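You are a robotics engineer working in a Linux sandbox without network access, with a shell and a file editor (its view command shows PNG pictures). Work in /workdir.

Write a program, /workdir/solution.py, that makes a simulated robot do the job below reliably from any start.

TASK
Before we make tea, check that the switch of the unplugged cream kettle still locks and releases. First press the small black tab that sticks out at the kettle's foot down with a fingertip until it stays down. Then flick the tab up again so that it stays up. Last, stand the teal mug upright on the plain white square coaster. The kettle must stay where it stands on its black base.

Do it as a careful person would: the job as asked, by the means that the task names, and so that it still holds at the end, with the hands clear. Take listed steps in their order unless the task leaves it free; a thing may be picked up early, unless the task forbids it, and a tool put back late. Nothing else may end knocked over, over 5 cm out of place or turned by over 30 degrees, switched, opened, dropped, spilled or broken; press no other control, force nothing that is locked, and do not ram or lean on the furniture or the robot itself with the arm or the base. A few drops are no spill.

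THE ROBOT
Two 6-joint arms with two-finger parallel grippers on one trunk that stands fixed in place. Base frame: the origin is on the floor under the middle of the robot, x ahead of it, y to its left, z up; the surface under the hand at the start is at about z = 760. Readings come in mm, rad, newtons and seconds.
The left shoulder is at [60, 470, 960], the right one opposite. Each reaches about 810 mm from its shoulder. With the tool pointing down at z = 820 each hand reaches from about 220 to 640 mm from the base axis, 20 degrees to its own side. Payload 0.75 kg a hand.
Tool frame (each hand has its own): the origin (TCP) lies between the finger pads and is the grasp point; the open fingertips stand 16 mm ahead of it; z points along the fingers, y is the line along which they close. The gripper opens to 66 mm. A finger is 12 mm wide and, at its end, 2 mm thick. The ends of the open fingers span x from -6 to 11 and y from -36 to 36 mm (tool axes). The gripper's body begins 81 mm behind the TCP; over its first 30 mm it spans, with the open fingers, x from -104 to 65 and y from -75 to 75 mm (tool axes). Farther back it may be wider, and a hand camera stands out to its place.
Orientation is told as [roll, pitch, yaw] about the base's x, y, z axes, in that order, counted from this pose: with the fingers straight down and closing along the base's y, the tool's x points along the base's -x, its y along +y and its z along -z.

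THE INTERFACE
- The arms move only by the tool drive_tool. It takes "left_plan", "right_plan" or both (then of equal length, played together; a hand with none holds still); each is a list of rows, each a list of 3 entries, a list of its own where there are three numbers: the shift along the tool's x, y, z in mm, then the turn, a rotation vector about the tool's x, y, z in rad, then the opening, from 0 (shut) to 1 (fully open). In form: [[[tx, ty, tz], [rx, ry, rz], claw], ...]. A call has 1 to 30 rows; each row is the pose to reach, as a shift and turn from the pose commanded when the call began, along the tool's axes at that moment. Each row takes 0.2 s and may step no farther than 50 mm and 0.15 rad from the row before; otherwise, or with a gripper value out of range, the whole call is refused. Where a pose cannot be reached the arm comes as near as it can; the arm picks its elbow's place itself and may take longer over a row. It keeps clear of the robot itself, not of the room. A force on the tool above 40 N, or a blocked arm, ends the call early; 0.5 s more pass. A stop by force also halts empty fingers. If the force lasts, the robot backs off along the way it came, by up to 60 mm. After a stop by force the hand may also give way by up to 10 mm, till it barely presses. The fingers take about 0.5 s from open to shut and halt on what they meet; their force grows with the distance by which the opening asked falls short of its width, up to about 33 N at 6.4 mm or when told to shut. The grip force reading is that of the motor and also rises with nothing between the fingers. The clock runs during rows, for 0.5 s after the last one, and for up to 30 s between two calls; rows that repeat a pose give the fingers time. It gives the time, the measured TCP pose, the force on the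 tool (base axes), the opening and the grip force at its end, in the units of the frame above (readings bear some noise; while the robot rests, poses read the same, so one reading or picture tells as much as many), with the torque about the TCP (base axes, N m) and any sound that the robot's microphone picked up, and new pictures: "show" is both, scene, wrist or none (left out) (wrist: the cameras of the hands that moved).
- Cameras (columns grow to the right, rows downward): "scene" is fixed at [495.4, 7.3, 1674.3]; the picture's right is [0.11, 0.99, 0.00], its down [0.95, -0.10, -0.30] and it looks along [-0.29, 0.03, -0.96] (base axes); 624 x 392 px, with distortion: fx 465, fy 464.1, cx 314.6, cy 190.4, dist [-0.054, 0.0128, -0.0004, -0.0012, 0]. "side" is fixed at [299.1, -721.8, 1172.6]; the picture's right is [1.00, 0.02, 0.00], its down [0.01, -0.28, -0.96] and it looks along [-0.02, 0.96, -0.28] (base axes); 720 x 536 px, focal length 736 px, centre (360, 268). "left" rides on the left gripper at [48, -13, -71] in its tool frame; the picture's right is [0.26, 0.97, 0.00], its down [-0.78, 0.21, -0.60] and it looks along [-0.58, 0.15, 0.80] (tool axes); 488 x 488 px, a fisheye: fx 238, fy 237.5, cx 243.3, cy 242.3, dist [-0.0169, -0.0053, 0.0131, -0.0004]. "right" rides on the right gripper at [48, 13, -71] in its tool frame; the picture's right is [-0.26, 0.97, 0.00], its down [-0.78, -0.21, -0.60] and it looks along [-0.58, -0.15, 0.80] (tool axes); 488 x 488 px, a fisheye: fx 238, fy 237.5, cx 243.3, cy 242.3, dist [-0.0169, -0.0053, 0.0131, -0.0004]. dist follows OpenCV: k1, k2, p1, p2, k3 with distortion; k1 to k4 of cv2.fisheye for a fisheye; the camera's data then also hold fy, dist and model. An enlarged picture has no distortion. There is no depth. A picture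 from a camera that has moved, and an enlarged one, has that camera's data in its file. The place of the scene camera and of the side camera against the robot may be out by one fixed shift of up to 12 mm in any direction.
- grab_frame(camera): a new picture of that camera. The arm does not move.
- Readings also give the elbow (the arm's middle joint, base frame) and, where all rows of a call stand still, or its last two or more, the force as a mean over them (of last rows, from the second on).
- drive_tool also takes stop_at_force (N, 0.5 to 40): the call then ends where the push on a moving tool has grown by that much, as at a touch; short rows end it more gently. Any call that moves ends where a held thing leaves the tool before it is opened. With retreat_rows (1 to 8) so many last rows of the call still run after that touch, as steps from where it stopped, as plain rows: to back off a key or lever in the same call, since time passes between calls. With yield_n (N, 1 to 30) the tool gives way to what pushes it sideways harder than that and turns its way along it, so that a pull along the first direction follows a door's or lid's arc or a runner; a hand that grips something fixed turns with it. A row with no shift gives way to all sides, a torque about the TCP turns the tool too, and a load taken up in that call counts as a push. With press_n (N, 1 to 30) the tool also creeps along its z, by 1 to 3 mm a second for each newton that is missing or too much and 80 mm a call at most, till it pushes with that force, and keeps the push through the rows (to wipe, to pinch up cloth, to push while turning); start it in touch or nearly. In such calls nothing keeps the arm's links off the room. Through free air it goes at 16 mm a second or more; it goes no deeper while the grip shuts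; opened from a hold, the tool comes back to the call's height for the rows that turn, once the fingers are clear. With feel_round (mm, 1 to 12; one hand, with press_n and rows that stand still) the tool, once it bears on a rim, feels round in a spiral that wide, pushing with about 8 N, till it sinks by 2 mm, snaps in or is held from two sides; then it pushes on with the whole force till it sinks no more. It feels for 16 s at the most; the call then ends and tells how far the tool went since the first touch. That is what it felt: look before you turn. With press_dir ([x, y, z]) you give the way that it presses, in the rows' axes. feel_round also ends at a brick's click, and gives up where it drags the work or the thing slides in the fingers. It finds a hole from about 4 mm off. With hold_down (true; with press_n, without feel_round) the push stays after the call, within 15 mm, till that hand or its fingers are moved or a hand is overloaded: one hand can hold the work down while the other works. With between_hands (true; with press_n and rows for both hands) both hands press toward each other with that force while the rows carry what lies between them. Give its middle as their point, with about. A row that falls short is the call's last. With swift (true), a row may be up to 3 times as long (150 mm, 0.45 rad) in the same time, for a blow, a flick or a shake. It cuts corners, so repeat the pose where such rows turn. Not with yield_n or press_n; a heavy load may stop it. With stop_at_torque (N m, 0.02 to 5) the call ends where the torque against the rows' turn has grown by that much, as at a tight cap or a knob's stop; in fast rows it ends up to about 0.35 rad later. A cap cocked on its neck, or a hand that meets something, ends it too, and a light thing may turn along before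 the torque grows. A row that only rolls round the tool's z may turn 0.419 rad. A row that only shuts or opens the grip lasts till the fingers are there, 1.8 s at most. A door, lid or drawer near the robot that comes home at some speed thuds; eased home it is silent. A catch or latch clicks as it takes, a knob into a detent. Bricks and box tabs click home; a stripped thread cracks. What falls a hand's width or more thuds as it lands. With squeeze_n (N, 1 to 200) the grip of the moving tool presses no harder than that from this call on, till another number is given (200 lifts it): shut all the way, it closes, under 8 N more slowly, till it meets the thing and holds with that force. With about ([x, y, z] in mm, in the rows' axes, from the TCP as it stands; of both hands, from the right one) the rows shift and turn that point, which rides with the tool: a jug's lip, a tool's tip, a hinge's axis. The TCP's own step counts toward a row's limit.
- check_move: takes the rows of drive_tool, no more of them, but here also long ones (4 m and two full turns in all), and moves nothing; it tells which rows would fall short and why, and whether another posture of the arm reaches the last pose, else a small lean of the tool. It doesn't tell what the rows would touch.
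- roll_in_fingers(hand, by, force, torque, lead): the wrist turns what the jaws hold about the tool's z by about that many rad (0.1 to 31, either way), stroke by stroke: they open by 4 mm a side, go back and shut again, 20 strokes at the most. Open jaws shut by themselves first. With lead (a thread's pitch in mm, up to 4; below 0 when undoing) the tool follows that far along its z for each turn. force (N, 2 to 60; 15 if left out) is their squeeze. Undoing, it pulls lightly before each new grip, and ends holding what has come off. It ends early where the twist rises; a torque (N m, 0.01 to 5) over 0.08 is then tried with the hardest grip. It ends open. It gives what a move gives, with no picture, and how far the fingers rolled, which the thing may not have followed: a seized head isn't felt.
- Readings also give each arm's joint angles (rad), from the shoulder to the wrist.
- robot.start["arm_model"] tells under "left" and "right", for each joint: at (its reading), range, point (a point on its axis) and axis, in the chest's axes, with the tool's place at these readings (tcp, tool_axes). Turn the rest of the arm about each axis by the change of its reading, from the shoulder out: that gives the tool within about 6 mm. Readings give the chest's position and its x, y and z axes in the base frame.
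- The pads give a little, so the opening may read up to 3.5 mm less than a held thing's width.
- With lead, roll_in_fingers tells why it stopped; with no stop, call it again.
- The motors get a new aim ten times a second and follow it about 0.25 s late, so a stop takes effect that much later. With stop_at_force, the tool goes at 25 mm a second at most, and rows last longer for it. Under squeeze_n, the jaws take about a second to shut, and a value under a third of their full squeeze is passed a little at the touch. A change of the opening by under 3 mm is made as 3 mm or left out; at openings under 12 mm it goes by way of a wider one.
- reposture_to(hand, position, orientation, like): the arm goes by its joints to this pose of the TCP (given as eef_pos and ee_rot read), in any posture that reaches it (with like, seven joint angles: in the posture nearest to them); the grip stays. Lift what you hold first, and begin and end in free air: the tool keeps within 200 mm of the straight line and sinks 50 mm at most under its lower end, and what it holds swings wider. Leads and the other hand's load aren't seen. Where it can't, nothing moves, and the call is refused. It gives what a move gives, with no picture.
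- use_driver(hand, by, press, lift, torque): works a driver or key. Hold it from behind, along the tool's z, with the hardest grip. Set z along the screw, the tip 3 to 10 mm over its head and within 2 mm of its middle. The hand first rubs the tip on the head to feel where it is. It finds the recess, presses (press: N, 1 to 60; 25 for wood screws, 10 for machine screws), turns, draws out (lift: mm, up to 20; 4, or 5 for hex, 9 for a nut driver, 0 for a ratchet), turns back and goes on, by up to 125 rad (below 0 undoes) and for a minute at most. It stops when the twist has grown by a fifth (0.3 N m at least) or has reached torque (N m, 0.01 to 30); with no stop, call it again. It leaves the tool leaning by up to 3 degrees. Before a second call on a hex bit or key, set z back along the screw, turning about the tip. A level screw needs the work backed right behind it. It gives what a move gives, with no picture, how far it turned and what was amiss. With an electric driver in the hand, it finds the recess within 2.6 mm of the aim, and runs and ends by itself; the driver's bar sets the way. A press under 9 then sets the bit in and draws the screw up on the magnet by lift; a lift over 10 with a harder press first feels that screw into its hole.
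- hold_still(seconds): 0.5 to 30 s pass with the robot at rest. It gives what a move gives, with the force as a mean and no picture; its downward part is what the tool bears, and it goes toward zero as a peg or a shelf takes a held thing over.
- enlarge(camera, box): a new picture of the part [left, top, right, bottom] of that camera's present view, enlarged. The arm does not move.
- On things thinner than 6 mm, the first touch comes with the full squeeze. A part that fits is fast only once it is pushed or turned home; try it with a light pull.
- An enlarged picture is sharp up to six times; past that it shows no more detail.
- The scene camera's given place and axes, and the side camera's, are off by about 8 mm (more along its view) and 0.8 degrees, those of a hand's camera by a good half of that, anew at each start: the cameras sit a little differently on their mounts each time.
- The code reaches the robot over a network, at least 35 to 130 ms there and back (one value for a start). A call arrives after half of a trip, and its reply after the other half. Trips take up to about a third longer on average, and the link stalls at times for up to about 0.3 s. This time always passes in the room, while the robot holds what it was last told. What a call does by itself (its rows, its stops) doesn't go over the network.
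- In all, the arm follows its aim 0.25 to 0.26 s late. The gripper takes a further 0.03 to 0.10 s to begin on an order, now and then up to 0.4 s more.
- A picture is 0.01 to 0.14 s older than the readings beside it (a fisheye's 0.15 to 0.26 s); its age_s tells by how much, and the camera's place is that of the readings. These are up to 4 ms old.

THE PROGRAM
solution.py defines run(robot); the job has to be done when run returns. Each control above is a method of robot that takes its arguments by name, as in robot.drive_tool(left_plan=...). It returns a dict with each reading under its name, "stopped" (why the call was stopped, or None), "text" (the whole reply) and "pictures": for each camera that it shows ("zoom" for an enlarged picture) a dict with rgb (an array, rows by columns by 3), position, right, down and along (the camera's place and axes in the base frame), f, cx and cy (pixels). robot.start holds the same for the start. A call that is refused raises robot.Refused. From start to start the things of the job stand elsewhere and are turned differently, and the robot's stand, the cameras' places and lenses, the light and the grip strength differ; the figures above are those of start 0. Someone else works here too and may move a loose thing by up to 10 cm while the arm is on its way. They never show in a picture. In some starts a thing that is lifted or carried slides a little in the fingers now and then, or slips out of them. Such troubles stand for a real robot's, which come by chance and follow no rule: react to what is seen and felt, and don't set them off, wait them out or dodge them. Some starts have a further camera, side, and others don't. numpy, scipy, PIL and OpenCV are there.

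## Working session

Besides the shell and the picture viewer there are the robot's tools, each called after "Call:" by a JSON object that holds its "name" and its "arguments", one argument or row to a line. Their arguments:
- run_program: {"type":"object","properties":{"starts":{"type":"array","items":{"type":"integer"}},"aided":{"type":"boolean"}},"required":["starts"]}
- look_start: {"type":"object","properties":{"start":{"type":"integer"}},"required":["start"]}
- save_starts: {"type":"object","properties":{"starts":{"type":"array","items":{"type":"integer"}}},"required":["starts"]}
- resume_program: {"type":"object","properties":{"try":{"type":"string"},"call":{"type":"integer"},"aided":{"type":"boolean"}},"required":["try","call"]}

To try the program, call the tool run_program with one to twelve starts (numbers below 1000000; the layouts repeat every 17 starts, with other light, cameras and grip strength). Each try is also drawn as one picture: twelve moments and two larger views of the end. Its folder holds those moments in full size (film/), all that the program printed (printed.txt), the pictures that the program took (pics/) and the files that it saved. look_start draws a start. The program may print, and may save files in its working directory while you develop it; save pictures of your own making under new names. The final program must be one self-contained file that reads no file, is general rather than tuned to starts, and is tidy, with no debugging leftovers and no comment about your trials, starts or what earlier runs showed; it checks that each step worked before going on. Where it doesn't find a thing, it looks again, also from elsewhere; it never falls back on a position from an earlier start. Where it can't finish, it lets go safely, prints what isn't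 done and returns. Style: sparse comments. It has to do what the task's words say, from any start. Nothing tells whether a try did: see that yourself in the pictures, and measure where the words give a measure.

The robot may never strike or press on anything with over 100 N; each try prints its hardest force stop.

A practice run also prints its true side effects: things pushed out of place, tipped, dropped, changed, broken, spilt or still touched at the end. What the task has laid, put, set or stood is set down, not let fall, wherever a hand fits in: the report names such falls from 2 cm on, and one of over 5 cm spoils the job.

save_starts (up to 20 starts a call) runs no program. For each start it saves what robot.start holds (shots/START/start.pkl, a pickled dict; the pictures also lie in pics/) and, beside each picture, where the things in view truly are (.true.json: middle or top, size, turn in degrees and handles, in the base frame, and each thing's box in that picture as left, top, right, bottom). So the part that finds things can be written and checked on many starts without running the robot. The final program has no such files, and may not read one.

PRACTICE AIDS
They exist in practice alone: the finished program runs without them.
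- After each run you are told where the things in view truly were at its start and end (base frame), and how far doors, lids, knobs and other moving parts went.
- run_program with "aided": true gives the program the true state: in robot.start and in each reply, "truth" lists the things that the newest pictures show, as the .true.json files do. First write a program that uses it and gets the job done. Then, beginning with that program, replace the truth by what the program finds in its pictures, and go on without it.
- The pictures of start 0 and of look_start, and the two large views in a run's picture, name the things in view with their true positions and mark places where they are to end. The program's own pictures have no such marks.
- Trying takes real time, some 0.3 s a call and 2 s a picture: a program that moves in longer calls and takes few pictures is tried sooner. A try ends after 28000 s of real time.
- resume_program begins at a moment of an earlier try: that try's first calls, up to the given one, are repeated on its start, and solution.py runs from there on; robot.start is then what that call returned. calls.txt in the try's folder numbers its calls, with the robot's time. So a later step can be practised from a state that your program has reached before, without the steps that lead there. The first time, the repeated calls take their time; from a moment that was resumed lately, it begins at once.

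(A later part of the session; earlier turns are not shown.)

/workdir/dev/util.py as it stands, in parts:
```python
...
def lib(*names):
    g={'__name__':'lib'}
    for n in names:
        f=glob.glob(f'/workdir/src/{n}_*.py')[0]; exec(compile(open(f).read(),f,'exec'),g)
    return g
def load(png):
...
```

View /workdir/pics/a.png

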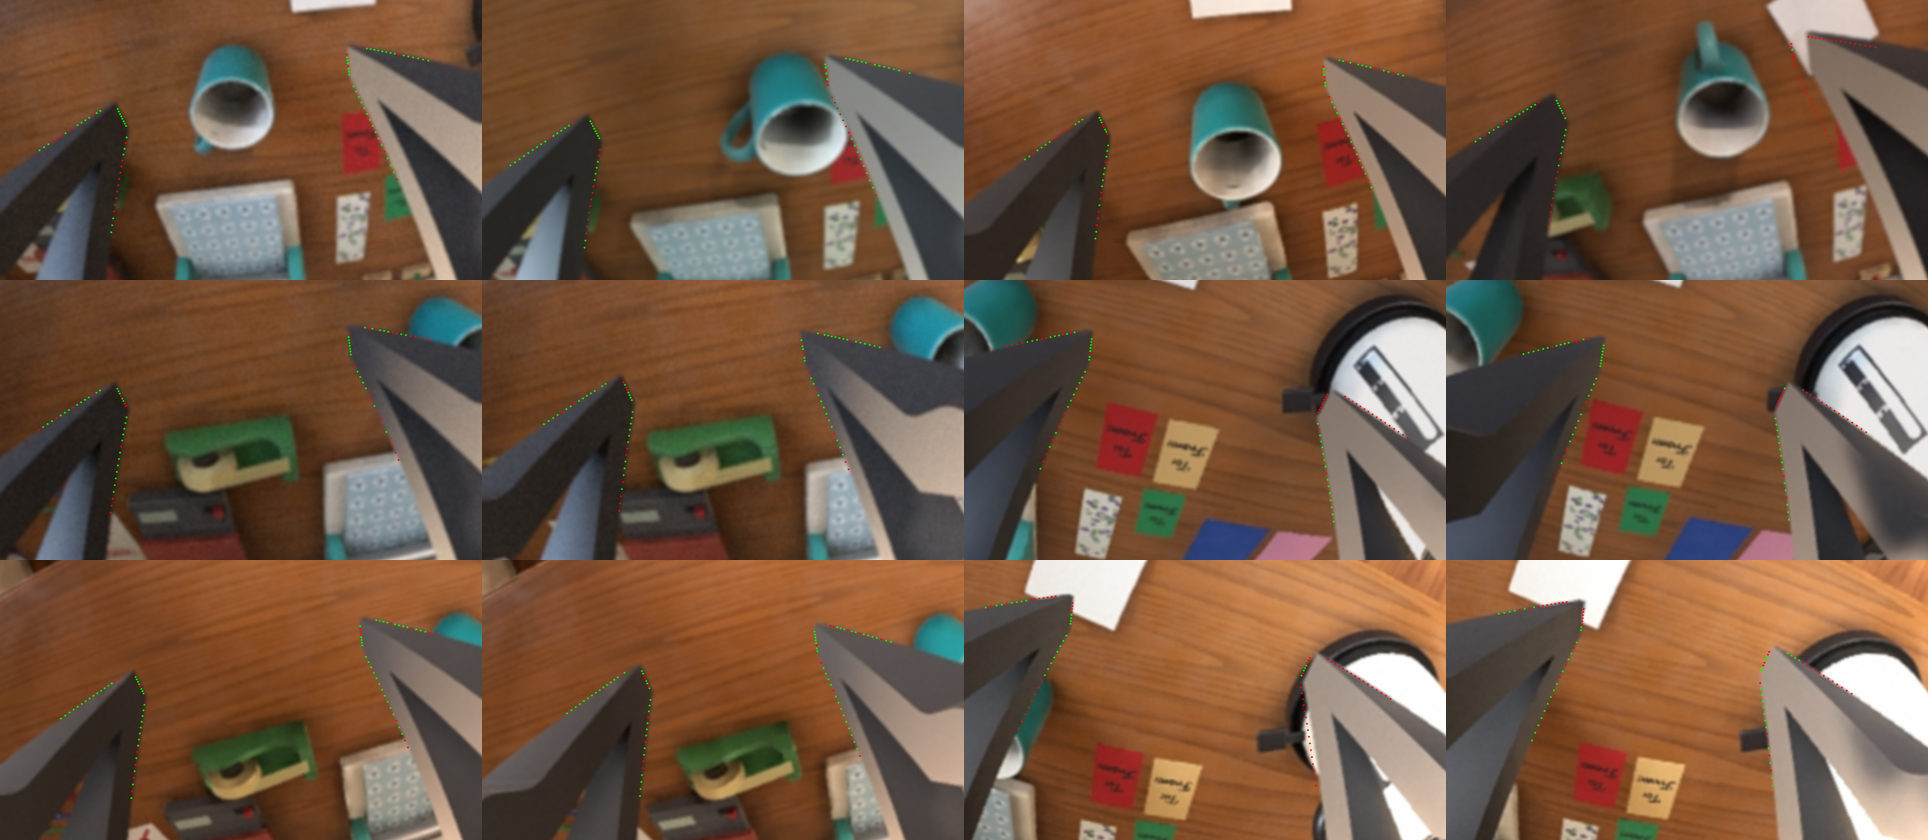

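```bash
cd /workdir; sed -i "s/^    return g$/    g.pop('__name__'); return g/" dev/util.py; time python3 dev/kshape.py
```

```text
[0.86 0.67 0.75 0.71 0.75 0.8  0.99 1.   0.97 0.75 0.78 0.69 0.69 0.85 0.57 0.86 0.62 0.62 0.76]
4 [ 89.5  760.88 782.28  79.09 792.54  61.91  97.98 126.12  12.64   3.05  -0.4    2.57] support 0.79
3 [ 89.5  761.   782.19  79.29 792.54  61.52  97.71 126.03  12.62   3.05  -0.39   2.56] support 0.88
3 [ 89.5  761.01 782.21  79.34 792.54  61.39  97.65 126.03  12.63   3.03  -0.41   2.56] support 0.88
2 [ 89.5  760.97 782.24  79.36 792.47  61.4   97.72 126.08  12.6    3.07  -0.39   2.55] support 0.88
2 [ 89.5  760.95 782.25  79.38 792.45  61.39  97.77 126.13  12.6    3.07  -0.38   2.55] support 0.88
sd [0.36 0.39 0.15 0.36 0.27 0.55 0.35 0.27 0.4  0.41 0.48]
[0.96 0.75 0.92 0.89 0.85 0.81 0.97 0.94 0.94 0.88 0.88 0.92 0.9  0.92 0.73 0.98 0.8  0.79 0.83]
[[-3.79 -3.66  3.02  2.61  0.78  5.93]
 [ 0.22  0.72 -0.45 -2.04  2.03  6.09]
 [-2.73 -3.57  2.33  0.25 -3.37  4.25]
 [-2.85 -3.4   2.22 -0.12 -4.2   5.02]
 [-2.71 -3.24  2.32  1.06 -3.46  4.25]
 [-2.37 -3.51  2.33  0.82 -2.47  1.85]
 [-0.71 -0.51  2.5  -4.89 -2.15 -2.56]
 [-1.33 -1.68  4.2  -1.55 -3.35 -3.13]
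 [-1.21  2.62  2.85 -0.89  2.62 -1.51]
 [-0.97  2.58  2.9  -1.09  0.95 -3.26]]
real	0m20.156s
user	0m20.029s
sys	0m0.320s
```

View /workdir/pics/a.png

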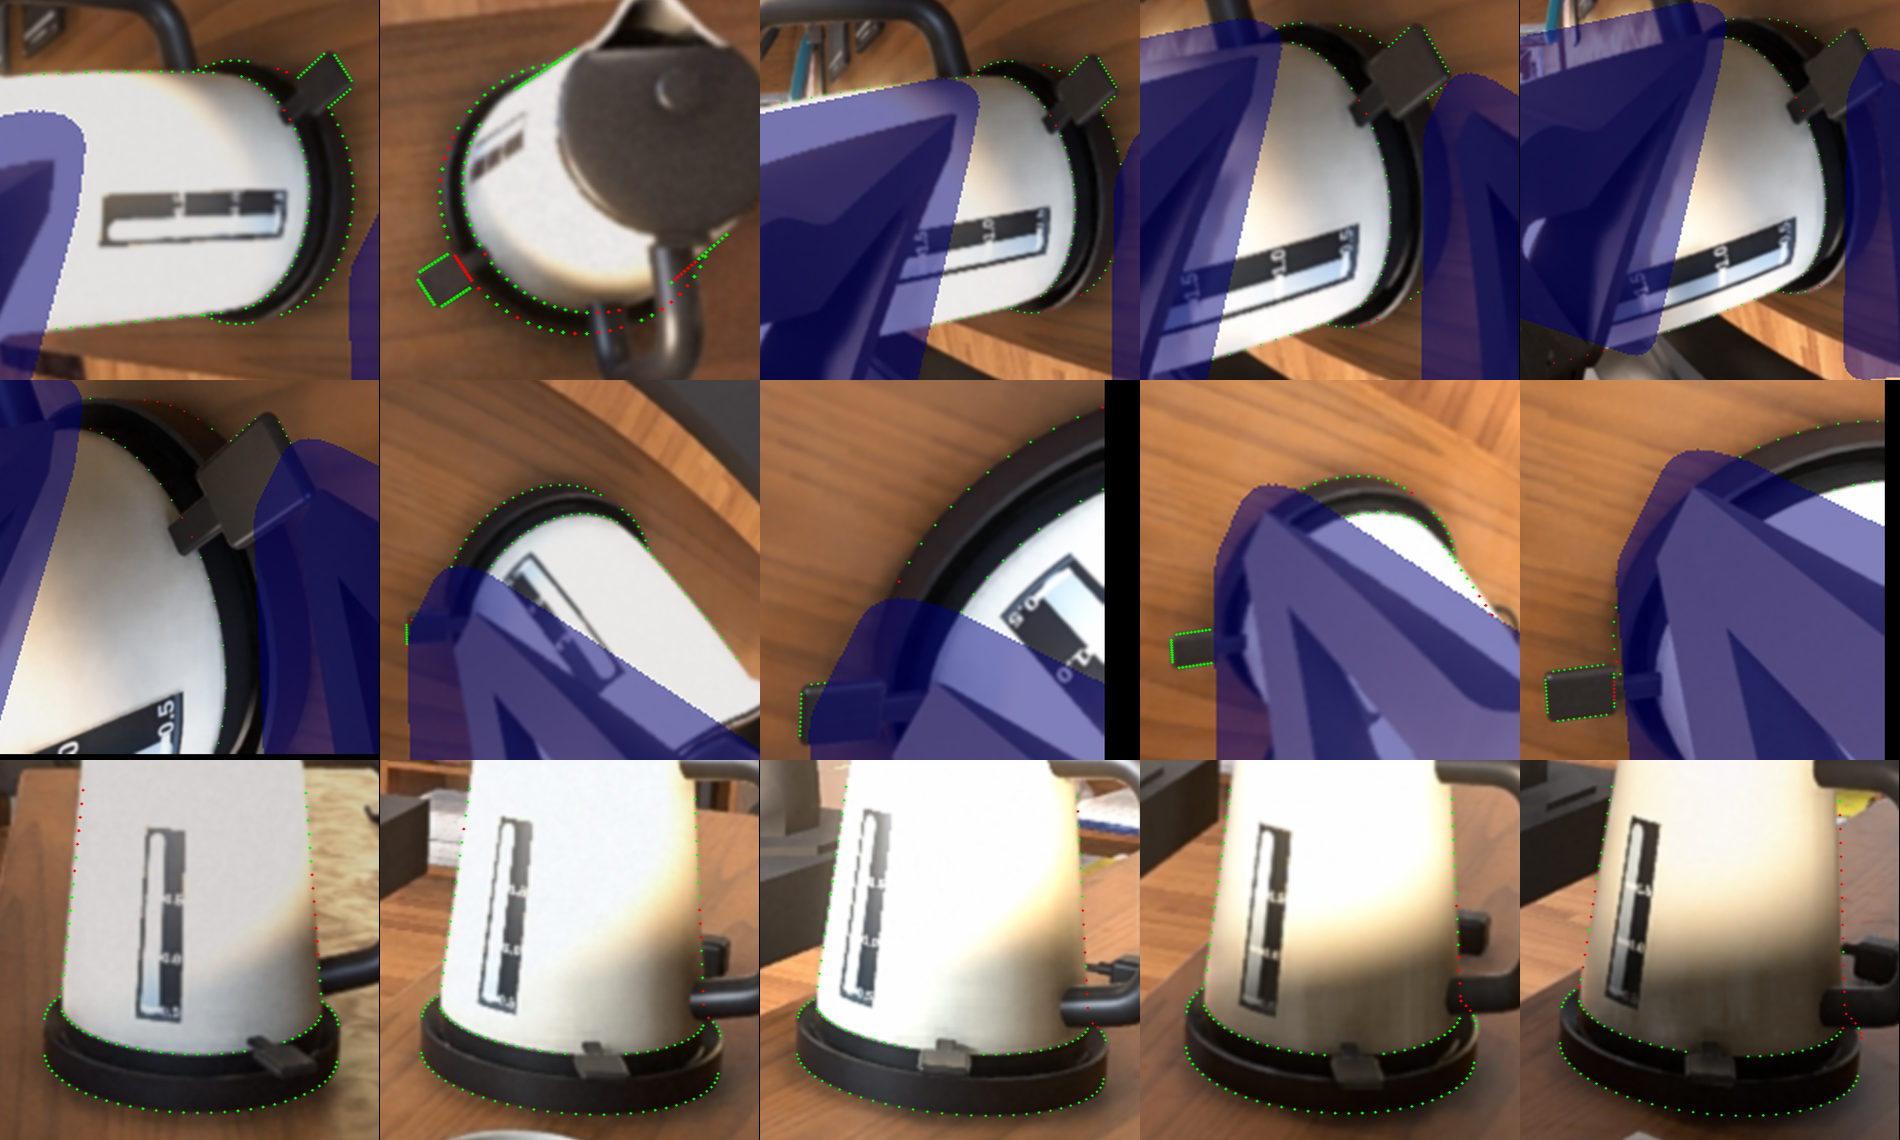

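```bash
cd /workdir; ls; ls src dev runs; cat src/a_head.py; cat src/b_view.py
```

```text
dev
pics
runs
shots
solution.py
src
start0
summ.py
dev:
cam.py
fing.py
fr.py
fr2.py
fr3.py
kin.py
kshape.py
mont.py
ov.py
util.py
x1.py
x2.py
x3.py
xlib.py

runs:
002_start0
003_start0
004_start0
005_start0
005_start2
005_start4
006_start0
006_start2

src:
a_head.py
b_view.py
"""Work the kettle's switch down and up with a fingertip, then stand the mug on the coaster.

The fixed cameras give rough places. The hands' readings are several degrees off, so all
close work is steered by fitting outlines of the things to the hand's own picture.
"""
import copy
import itertools

import cv2
import numpy as np
from scipy.spatial.transform import Rotation

rad = np.radians
X, Y, Z = np.eye(3)
TABLE = 760.0


class Trouble(Exception):
    pass


def unit(v):
    return v / (np.linalg.norm(v, axis=-1, keepdims=True) + 1e-12)


def turn(rotvec):
    return cv2.Rodrigues(np.asarray(rotvec, float))[0]


def rotvec(R):
    return Rotation.from_matrix(R).as_rotvec()


def heading(angle):
    angle = np.asarray(angle, float)
    return np.stack([np.cos(angle), np.sin(angle), 0 * angle], -1)


def wrap(angle):
    return (angle + np.pi) % (2 * np.pi) - np.pi


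def flat(v):
    return np.hypot(v[..., 0], v[..., 1])


# ---------------------------------------------------------------- pictures and outline fitting

# Kinds of edge: which of the planes (warm, blue, teal, brown) may rise across them.
GREY, WHITE, TEAL, BROWN = range(4)
RISES = np.array([[1, 0, 0, 1], [0, 1, 0, 0], [0, 0, 1, 0], [0, 0, 0, 1]], np.float32)


class View:
    """A picture, its lens and a camera pose that can be corrected."""

    def __init__(self, pic):
        self.p = np.array(pic["position"], float)
        u, _, v = np.linalg.svd(np.array([pic["right"], pic["down"], pic["along"]], float).T)
        self.R = u @ v
        self.f = np.array([pic["f"], pic.get("fy", pic["f"])])
        self.c = np.array([pic["cx"], pic["cy"]])
        self.model = pic.get("model")
        self.k = np.array(pic.get("dist", np.zeros(5)), float)
        self.rgb = cv2.GaussianBlur(np.asarray(pic["rgb"])[..., :3].astype(np.float32), (0, 0), 0.7)
        r, g, b = np.moveaxis(self.rgb, -1, 0)
        teal = (g + b - 2 * r) / (r + g + b + 60)
        self.planes = np.dstack([np.sqrt(np.clip(2 * r - b, 0, 300) + 10) / 12, np.sqrt(b + 10) / 9, teal, -teal])
        self.clear = np.ones(r.shape, np.uint8)
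        if self.model == "fisheye":
            lit = cv2.morphologyEx(np.uint8(self.rgb.max(2) > 12), cv2.MORPH_CLOSE, np.ones((5, 5)))
            self.clear[:] = 0
            cv2.fillConvexPoly(self.clear, cv2.convexHull(cv2.findNonZero(lit)), 1)
            self.clear = cv2.erode(self.clear, np.ones((13, 13)))

    def moved(self, spin, shift, about):
        other = copy.copy(self)
        R = turn(spin)
        other.p, other.R = about + R @ (self.p - about) + shift, R @ self.R
        return other

    def project(self, points):
        q = (points - self.p) @ self.R
        k = self.k
        if self.model == "fisheye":
            r = flat(q) + 1e-9
            t = np.minimum(np.arctan2(r, q[..., 2]), 1.5)
            s = t * t
            xy = q[..., :2] * (t * (1 + s * (k[0] + s * (k[1] + s * (k[2] + s * k[3])))) / r)[..., None]
        else:
            xy = np.clip(q[..., :2] / np.maximum(q[..., 2:], 1e-3), -3, 3)
            x, y = xy[..., 0], xy[..., 1]
            s = x * x + y * y
            g = 1 + s * (k[0] + s * (k[1] + s * k[4]))
            xy = np.stack([x * g + 2 * k[2] * x * y + k[3] * (s + 2 * x * x),
                           y * g + 2 * k[3] * x * y + k[2] * (s + 2 * y * y)], -1)
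        return xy * self.f + self.c

    def sees(self, uv):
        return sample(self.clear, uv, cv2.INTER_NEAREST) > 0

    def hide(self, points, margin=4):
        hull = cv2.convexHull(np.int32(self.project(points)))
        cv2.fillConvexPoly(self.clear, hull, 0)
        cv2.polylines(self.clear, [hull], True, 0, 2 * margin)


def sample(image, uv, how=cv2.INTER_LINEAR):
    at = np.float32(uv).reshape(-1, 2)
    count = len(at)
    at = np.vstack([at, np.zeros((-count % 512 or 512, 2), np.float32)]).reshape(-1, 512, 2)
    got = cv2.remap(image, at, None, how, borderMode=cv2.BORDER_CONSTANT)
    return got.reshape((-1,) + image.shape[2:])[:count].reshape(uv.shape[:-1] + image.shape[2:])


class Outline:
    """Edge points, each with a tangent and the side toward which its kind of edge rises."""

    def __init__(self):
        self.parts = []

    def add(self, name, kind, points, tangent, high, used=True):
        n = len(points)
        self.parts.append((points, np.broadcast_to(tangent, (n, 3)), np.broadcast_to(high, (n, 3)),
                           np.broadcast_to(used, n), np.full(n, kind), np.full(n, name)))

    def line(self, name, kind, a, b, high, count, used=True):
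        s = (np.arange(count)[:, None] + 0.5) / count
        self.add(name, kind, a + s * (b - a), unit(b - a), high, used)

    def done(self):
        self.points, self.tangent, self.high, self.used, self.kind, self.name = (
            np.concatenate(column) for column in zip(*self.parts))
        return self

    def in_picture(self, view):
        uv = view.project(self.points)
        along = unit(view.project(self.points + 0.1 * self.tangent) - uv)
        normal = along[:, ::-1] * [1, -1]
        side = np.sum(normal * (view.project(self.points + 0.1 * self.high) - uv), 1)
        return uv, normal * np.where(side < 0, -1, 1)[:, None]


def find_edges(view, uv, normal, kind, reach):
    """Offset and strength of the best rising edge along each normal."""
    steps = np.arange(-reach - 1.5, reach + 1.6, 0.5)
    at = uv[:, None] + steps[:, None] * normal[:, None]
    rows = np.arange(len(uv))
    profile = sample(view.planes, at) * RISES[kind][:, None]
    clear = view.sees(at)
    rise = (profile[:, 4:] - profile[:, :-4]).max(2) * (clear[:, 4:] & clear[:, :-4])
    steps = steps[3:-3]
    peak = (rise[:, 1:-1] >= rise[:, :-2]) & (rise[:, 1:-1] >= rise[:, 2:])
    best = np.argmax(peak * rise[:, 1:-1] * np.exp(-0.5 * (steps / reach) ** 2), 1)
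    a, b, c = (rise[rows, best + i] for i in range(3))
    offset = steps[best] + np.clip(0.25 * (c - a) / np.maximum(2 * b - a - c, 1e-6), -0.25, 0.25)
    return offset, b * peak[rows, best]


class Fit:
    """Pulls an outline onto a picture's edges; model(x, full) gives the view and the outline."""

    def __init__(self, model, x, sigma, reaches=(10, 7, 5, 4, 3, 2), prior=None):
        x, sigma = np.array(x, float), np.array(sigma, float)
        prior = x.copy() if prior is None else np.array(prior, float)
        free = np.flatnonzero(sigma)
        for reach in reaches:
            view, outline = model(x, True)
            uv, normal = outline.in_picture(view)
            used = outline.used & view.sees(uv)
            offset, rise = find_edges(view, uv, normal, outline.kind, reach)
            trust = used * np.clip((rise - 0.03) / 0.08, 0, 1)
            J = np.empty((len(uv), len(free)))
            for column, i in enumerate(free):
                near = x.copy()
                near[i] += 1e-3 * sigma[i]
                v, o = model(near, False)
                J[:, column] = 1e3 * np.sum((v.project(o.points) - uv) * normal, 1)
            step = np.zeros(len(free))
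            pull = (prior - x)[free] / sigma[free]
            for spread in np.maximum(0.6, reach * np.array([0.6, 0.4, 0.25, 0.25])):
                w = trust / (1 + ((offset - J @ step) / spread) ** 2) ** 2 / max(1.0, spread ** 2)
                H = J.T @ (J * w[:, None]) + np.eye(len(free))
                step = np.linalg.solve(H, J.T @ (w * offset) + pull)
            x[free] += step * sigma[free]
        self.x, self.name, self.used = x, outline.name, used
        self.hit = trust * (np.abs(offset - J @ step) < 1.2)
        self.view, self.outline = model(x, True)

    def count(self, *names):
        return int(np.sum(self.used & np.isin(self.name, names or self.name)))

    def support(self, *names):
        """The share of the named parts' visible points that lie on an edge."""
        return self.hit[np.isin(self.name, names or self.name)].sum() / max(self.count(*names), 6)
```

```bash
cd /workdir; cat dev/util.py dev/kin.py dev/xlib.py dev/cam.py
```

```text
import sys, glob, json, pickle, os
from PIL import Image
import numpy as np
np.set_printoptions(precision=2,suppress=True,linewidth=200)
def lib(*names):
    g={'__name__':'lib'}
    for n in names:
        f=glob.glob(f'/workdir/src/{n}_*.py')[0]; exec(compile(open(f).read(),f,'exec'),g)
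    g.pop('__name__'); return g
def load(png):
    p=json.load(open(png[:-4]+'.json')); p['rgb']=np.array(Image.open(png).convert('RGB')); return p
def start(s): return pickle.load(open(f'/workdir/shots/{s}/start.pkl','rb'))
def truth(s):
    T={}
    for f in sorted(glob.glob(f'/workdir/shots/{s}/pics/*.true.json')):
        for t in json.load(open(f))['things']: T.setdefault(t['name'],t)
    return T
def show(view,outline,hit=None,S=2,box=None,mask=True,label=None):
    import cv2
    im=np.clip(view.rgb,0,255).astype(np.uint8)
    if mask: im[view.clear==0]=im[view.clear==0]//2+np.array([0,0,60],np.uint8)
    im=cv2.resize(im,None,fx=S,fy=S,interpolation=cv2.INTER_CUBIC)
    if outline is not None:
      uv=view.project(outline.points)
      for i,(u,ok) in enumerate(zip(uv,outline.used&view.sees(uv))):
        if ok: cv2.circle(im,tuple(int(a) for a in np.round(((u+.5)*S-.5)*16)),20,(0,255,0) if hit is None or hit[i]>.5 else (255,0,0),-1,cv2.LINE_AA,4)
    if box=='auto':
        u=uv[outline.used&view.sees(uv)]; c=(u.min(0)+u.max(0))/2; h=(u.max(0)-u.min(0)).max()/2+12; box=[c[0]-h,c[1]-h,c[0]+h,c[1]+h]
    if box is not None: im=np.array(Image.fromarray(im).crop([int(b*S) for b in box]))
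    if label: im=im.copy(); cv2.putText(im,label,(4,16),0,.55,(255,255,0),1,cv2.LINE_AA)
    return im
def mont(ims,cols,H,out='/workdir/pics/a.png'):
    ims=[Image.fromarray(i) for i in ims]; ims=[i.resize((int(i.width*H/i.height),H),Image.LANCZOS) for i in ims]; W=max(i.width for i in ims)
    M=Image.new('RGB',(W*cols,H*((len(ims)+cols-1)//cols)))
    for k,i in enumerate(ims): M.paste(i,((k%cols)*W,(k//cols)*H))
    M.save(out)
def bundle(g,jobs,shape,ssig,reaches=(4,3,2,2,2),verbose=True):
    """jobs: list of dict(model=f(x,shape,full),x,sigma,prior). Joint fit of shared shape."""
    shape=np.array(shape,float); s0=shape.copy(); ssig=np.array(ssig,float); fr=np.flatnonzero(ssig)
    for reach in reaches:
        Hs=np.eye(len(fr)); bs=(s0-shape)[fr]/ssig[fr]
        for j in jobs:
            f=g['Fit'](lambda x,full:j['model'](x,shape,full),j['x'],j['sigma'],(reach,reach),prior=j['prior']); j['x']=f.x; j['fit']=f
            view,o=f.view,f.outline; uv,n=o.in_picture(view); off,rise=g['find_edges'](view,uv,n,o.kind,reach)
            w=(o.used&view.sees(uv))*np.clip((rise-.03)/.08,0,1)/(1+(off/max(.7,reach*.4))**2)**2
            sg=np.array(j['sigma'],float); xf=np.flatnonzero(sg); cols=[]
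            for i in xf:
                x=f.x.copy(); x[i]+=1e-3*sg[i]; v,oo=j['model'](x,shape,False); cols.append(1e3*((v.project(oo.points)-uv)*n).sum(1))
            for i in fr:
                s=shape.copy(); s[i]+=1e-3*ssig[i]; v,oo=j['model'](f.x,s,False); cols.append(1e3*((v.project(oo.points)-uv)*n).sum(1))
            J=np.array(cols).T; H=J.T@(J*w[:,None]); b=J.T@(w*off); m=len(xf)
            H[:m,:m]+=np.eye(m); b[:m]+=(np.array(j['prior'])-f.x)[xf]/sg[xf]
            A=np.linalg.solve(H[:m,:m],H[:m,m:]); Hs+=H[m:,m:]-H[m:,:m]@A; bs+=b[m:]-A.T@b[:m]
        shape[fr]+=np.linalg.solve(Hs,bs)*ssig[fr]
        if verbose: print(reach,shape,'support',np.mean([j['fit'].support() for j in jobs]).round(2))
    print('sd',np.sqrt(np.diag(np.linalg.inv(Hs)))*ssig[fr])
    return shape
import numpy as np
from scipy.spatial.transform import Rotation as Rot
SH={'left':np.array([60,470,960.]),'right':np.array([60,-470,960.])}
L1,L2,L3=305.85,300.,199.8
R0=np.diag([-1.,1,-1])
C=np.array([[0,0,1.],[0,1,0],[-1,0,0]])
def rx(a): return Rot.from_rotvec([a,0,0]).as_matrix()
def ry(a): return Rot.from_rotvec([0,a,0]).as_matrix()
def rz(a): return Rot.from_rotvec([0,0,a]).as_matrix()
def ik(hand,p,R):
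    d=p-L3*R[:,2]-SH[hand]; D=np.linalg.norm(d)
    q1=np.arctan2(d[1],d[0])
    q2=-np.arctan2(d[2],np.hypot(d[0],d[1]))-np.arccos((L1*L1+D*D-L2*L2)/(2*L1*D))
    q3=np.pi-np.arccos((L1*L1+L2*L2-D*D)/(2*L1*L2))
    M=(rz(q1)@ry(q2+q3)).T@R@C.T
    return np.array([q1,q2,q3,np.arctan2(M[1,0],-M[2,0]),np.arccos(M[0,0]),np.arctan2(M[0,1],M[0,2])])
def fk(hand,q):
    A=rz(q[0])@ry(q[1]); B=A@ry(q[2]); R=B@rx(q[3])@ry(q[4])@rx(q[5])@C
    return SH[hand]+L1*A[:,0]+L2*B[:,0]+L3*R[:,2],R
def pose(r,h): return np.array(r[h+'_eef_pos']),Rot.from_euler('xyz',r[h+'_ee_rot']).as_matrix()@R0
import numpy as np, pickle
from scipy.spatial.transform import Rotation as Rot
np.set_printoptions(precision=1,suppress=True,linewidth=200)
R0=np.diag([-1.,1,-1]); rad=np.radians
SH={'left':np.array([60,470,960.]),'right':np.array([60,-470,960.])}
L1,L2,L3=305.9,300.,199.7
def unit(v): return v/np.linalg.norm(v)
def bend(hand,p,z):
    W=p-L3*z; d=W-SH[hand]; h=np.hypot(d[0],d[1]); D=min(np.linalg.norm(d),605)
    e=np.array([d[0]/h,d[1]/h,0])
    el=np.arctan2(d[2],h)+np.arccos((L1*L1+D*D-L2*L2)/(2*L1*D))
    E=SH[hand]+L1*(np.cos(el)*e+np.sin(el)*np.array([0,0,1.]))
    return unit(np.cross(W-E,z))
def j7(hand,p,R):
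    b=bend(hand,p,R[:,2]); return np.arctan2(np.cross(b,R[:,1])@R[:,2],b@R[:,1])
def rolled(hand,p,z,a):
    b=bend(hand,p,z); return np.stack([np.cross(b,z),b,z],1)@Rot.from_rotvec([0,0,a]).as_matrix()
def frame(head,tilt,roll):
    h=np.array([np.cos(head),np.sin(head),0]); z=np.sin(tilt)*h-np.cos(tilt)*np.array([0,0,1.])
    y=np.array([-h[1],h[0],0]); x=np.cross(y,z)
    return np.stack([x,y,z],1)@Rot.from_rotvec([0,0,roll]).as_matrix()
LOG=[]
class Arm:
    def __init__(s,robot,hand):
        s.r=robot; s.h=hand; s.last=robot.start; s.pc,s.Rc=s.pose(); s.claw=s.last[hand+'_gripper_width']/66; s.claw=min(s.claw,1)
    def pose(s):
        return np.array(s.last[s.h+'_eef_pos']),Rot.from_euler('xyz',s.last[s.h+'_ee_rot']).as_matrix()@R0
    def path(s,P,hold=0,tag='',**kw):
        rows=[[(s.Rc.T@(p-s.pc)).tolist(),Rot.from_matrix(s.Rc.T@R).as_rotvec().tolist(),s.claw] for p,R in P]
        rows+=[rows[-1]]*hold
        s.last=s.r.drive_tool(**{s.h+'_plan':rows},**kw)
        s.pc,s.Rc=P[-1]; s.rep(tag)
        assert 'out of reach' not in s.last['text']
        return s.last
    def go(s,p,R=None,claw=None,step=40,**kw):
        R=s.Rc if R is None else R
        if claw is not None: s.claw=claw
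        p=np.array(p,float); w=Rot.from_matrix(s.Rc.T@R).as_rotvec()
        n=int(max(1,np.ceil(np.linalg.norm(p-s.pc)/step),np.ceil(np.linalg.norm(w)/0.13)))
        return s.path([(s.pc+(p-s.pc)*k/n,s.Rc@Rot.from_rotvec(w*k/n).as_matrix()) for k in range(1,n+1)],**kw)
    def swing(s,p,R,**kw):
        p=np.array(p,float); a0,a1=j7(s.h,s.pc,s.Rc),j7(s.h,p,R)
        for n in range(3,90):
            P=[]
            for t in np.arange(n+1)/n:
                q=s.pc+(p-s.pc)*t; P.append((q,rolled(s.h,q,unit(s.Rc[:,2]*(1-t)+R[:,2]*t),a0+(a1-a0)*t)))
            if all(np.linalg.norm(b[0]-a[0])<40 and Rot.from_matrix(a[1].T@b[1]).magnitude()<.12 for a,b in zip(P,P[1:])): break
        P=P[1:]
        for i in range(0,len(P),14): s.path(P[i:i+14],**kw)
    def rep(s,tag=''):
        if not tag: return
        pm,Rm=s.pose(); L=s.last
        sw=[t['now'] for t in L.get('truth',[]) if t['name']=='kettle switch']
        print(f"{tag:6s} t={L['t']:.1f} {s.h[0]} p={pm} e={pm-s.pc} er={np.degrees(Rot.from_matrix(Rm@s.Rc.T).as_rotvec())} F={np.array(L[s.h+'_force'])} w={L[s.h+'_gripper_width']} gf={L[s.h+'_gripper_force']} stop={L['stopped']} sw={sw}",*[l for l in L['text'].split('\n') if not l.startswith(('left_','right_','t:','chest','left joints','right joints'))])
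    def settle(s,p,R,n=3,**kw):
        pm,Rm=s.pose()
        s.go(s.pc+(p-pm),R@Rm.T@s.Rc,**kw)
        for _ in range(n):
            pm,Rm=s.pose()
            if np.linalg.norm(pm-p)<1: break
            s.go(s.pc+(p-pm),R@Rm.T@s.Rc,tag='fix')
        print('   miss',s.pose()[0]-p)
def snap(robot,cam,tag,box=None,arm=None):
    r=robot.grab_frame(camera=cam) if box is None else robot.enlarge(camera=cam,box=box)
    LOG.append((tag,cam,r,arm.last if arm else None)); pickle.dump(LOG,open('log.pkl','wb')); return r
def things(r): return {t['name']:t for t in r['truth']}
import numpy as np, json, pickle, cv2
from PIL import Image
from scipy.spatial.transform import Rotation as Rot
class Cam:
    def __init__(s,p):
        s.rgb=p.get('rgb'); s.p=np.array(p['position'],float)
        R=np.array([p['right'],p['down'],p['along']],float).T
        u,_,v=np.linalg.svd(R); s.R=u@v
        s.f=np.array([p['f'],p.get('fy',p['f'])]); s.c=np.array([p['cx'],p['cy']])
        s.model=p.get('model'); s.k=np.array(p.get('dist',[0]*5),float)
    def proj(s,P):
        q=(np.asarray(P,float)-s.p)@s.R
        if s.model=='fisheye':
            r=np.hypot(q[...,0],q[...,1])+1e-12; t=np.arctan2(r,q[...,2]); t2=t*t; k=s.k
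            d=t*(1+t2*(k[0]+t2*(k[1]+t2*(k[2]+t2*k[3]))))
            xy=q[...,:2]*(d/r)[...,None]
        else:
            xy=q[...,:2]/np.maximum(q[...,2:],1e-6)
            if s.model=='radial':
                x,y=xy[...,0],xy[...,1]; r2=x*x+y*y; k=s.k; g=1+r2*(k[0]+r2*(k[1]+r2*k[4]))
                xy=np.stack([x*g+2*k[2]*x*y+k[3]*(r2+2*x*x),y*g+k[2]*(r2+2*y*y)+2*k[3]*x*y],-1)
        return xy*s.f+s.c
    def ray(s,uv):
        xy=(np.asarray(uv,float)-s.c)/s.f
        if s.model=='fisheye':
            d=np.hypot(xy[...,0],xy[...,1])+1e-12; t=d.copy(); k=s.k
            for _ in range(8):
                t2=t*t; t=d/(1+t2*(k[0]+t2*(k[1]+t2*(k[2]+t2*k[3]))))
            q=np.concatenate([xy*(np.sin(t)/d)[...,None],np.cos(t)[...,None]],-1)
        else:
            p=xy.copy()
            if s.model=='radial':
                for _ in range(8):
                    x,y=p[...,0],p[...,1]; r2=x*x+y*y; k=s.k; g=1+r2*(k[0]+r2*(k[1]+r2*k[4]))
                    p=np.stack([(xy[...,0]-2*k[2]*x*y-k[3]*(r2+2*x*x))/g,(xy[...,1]-k[2]*(r2+2*y*y)-2*k[3]*x*y)/g],-1)
            q=np.concatenate([p,np.ones(p.shape[:-1]+(1,))],-1); q/=np.linalg.norm(q,axis=-1,keepdims=True)
        return q@s.R.T
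    def onz(s,uv,z):
        d=s.ray(uv); return s.p+d*((z-s.p[2])/d[...,2])[...,None]
def load(png):
    p=json.load(open(png[:-4]+'.json')); p['rgb']=np.array(Image.open(png).convert('RGB')); return p
def truth(s):
    T={}
    import glob
    for f in sorted(glob.glob(f'/workdir/shots/{s}/pics/*.true.json')):
        for t in json.load(open(f))['things']: T.setdefault(t['name'],t)
    return T
def circ(c,r,z,n=90):
    a=np.linspace(0,2*np.pi,n); return np.stack([c[0]+r*np.cos(a),c[1]+r*np.sin(a),np.full(n,z)],-1)
def draw(im,uv,col,S=1):
    cv2.polylines(im,[np.int32(np.round(((uv+.5)*S-.5)*16))],False,col,1,cv2.LINE_AA,4)
```

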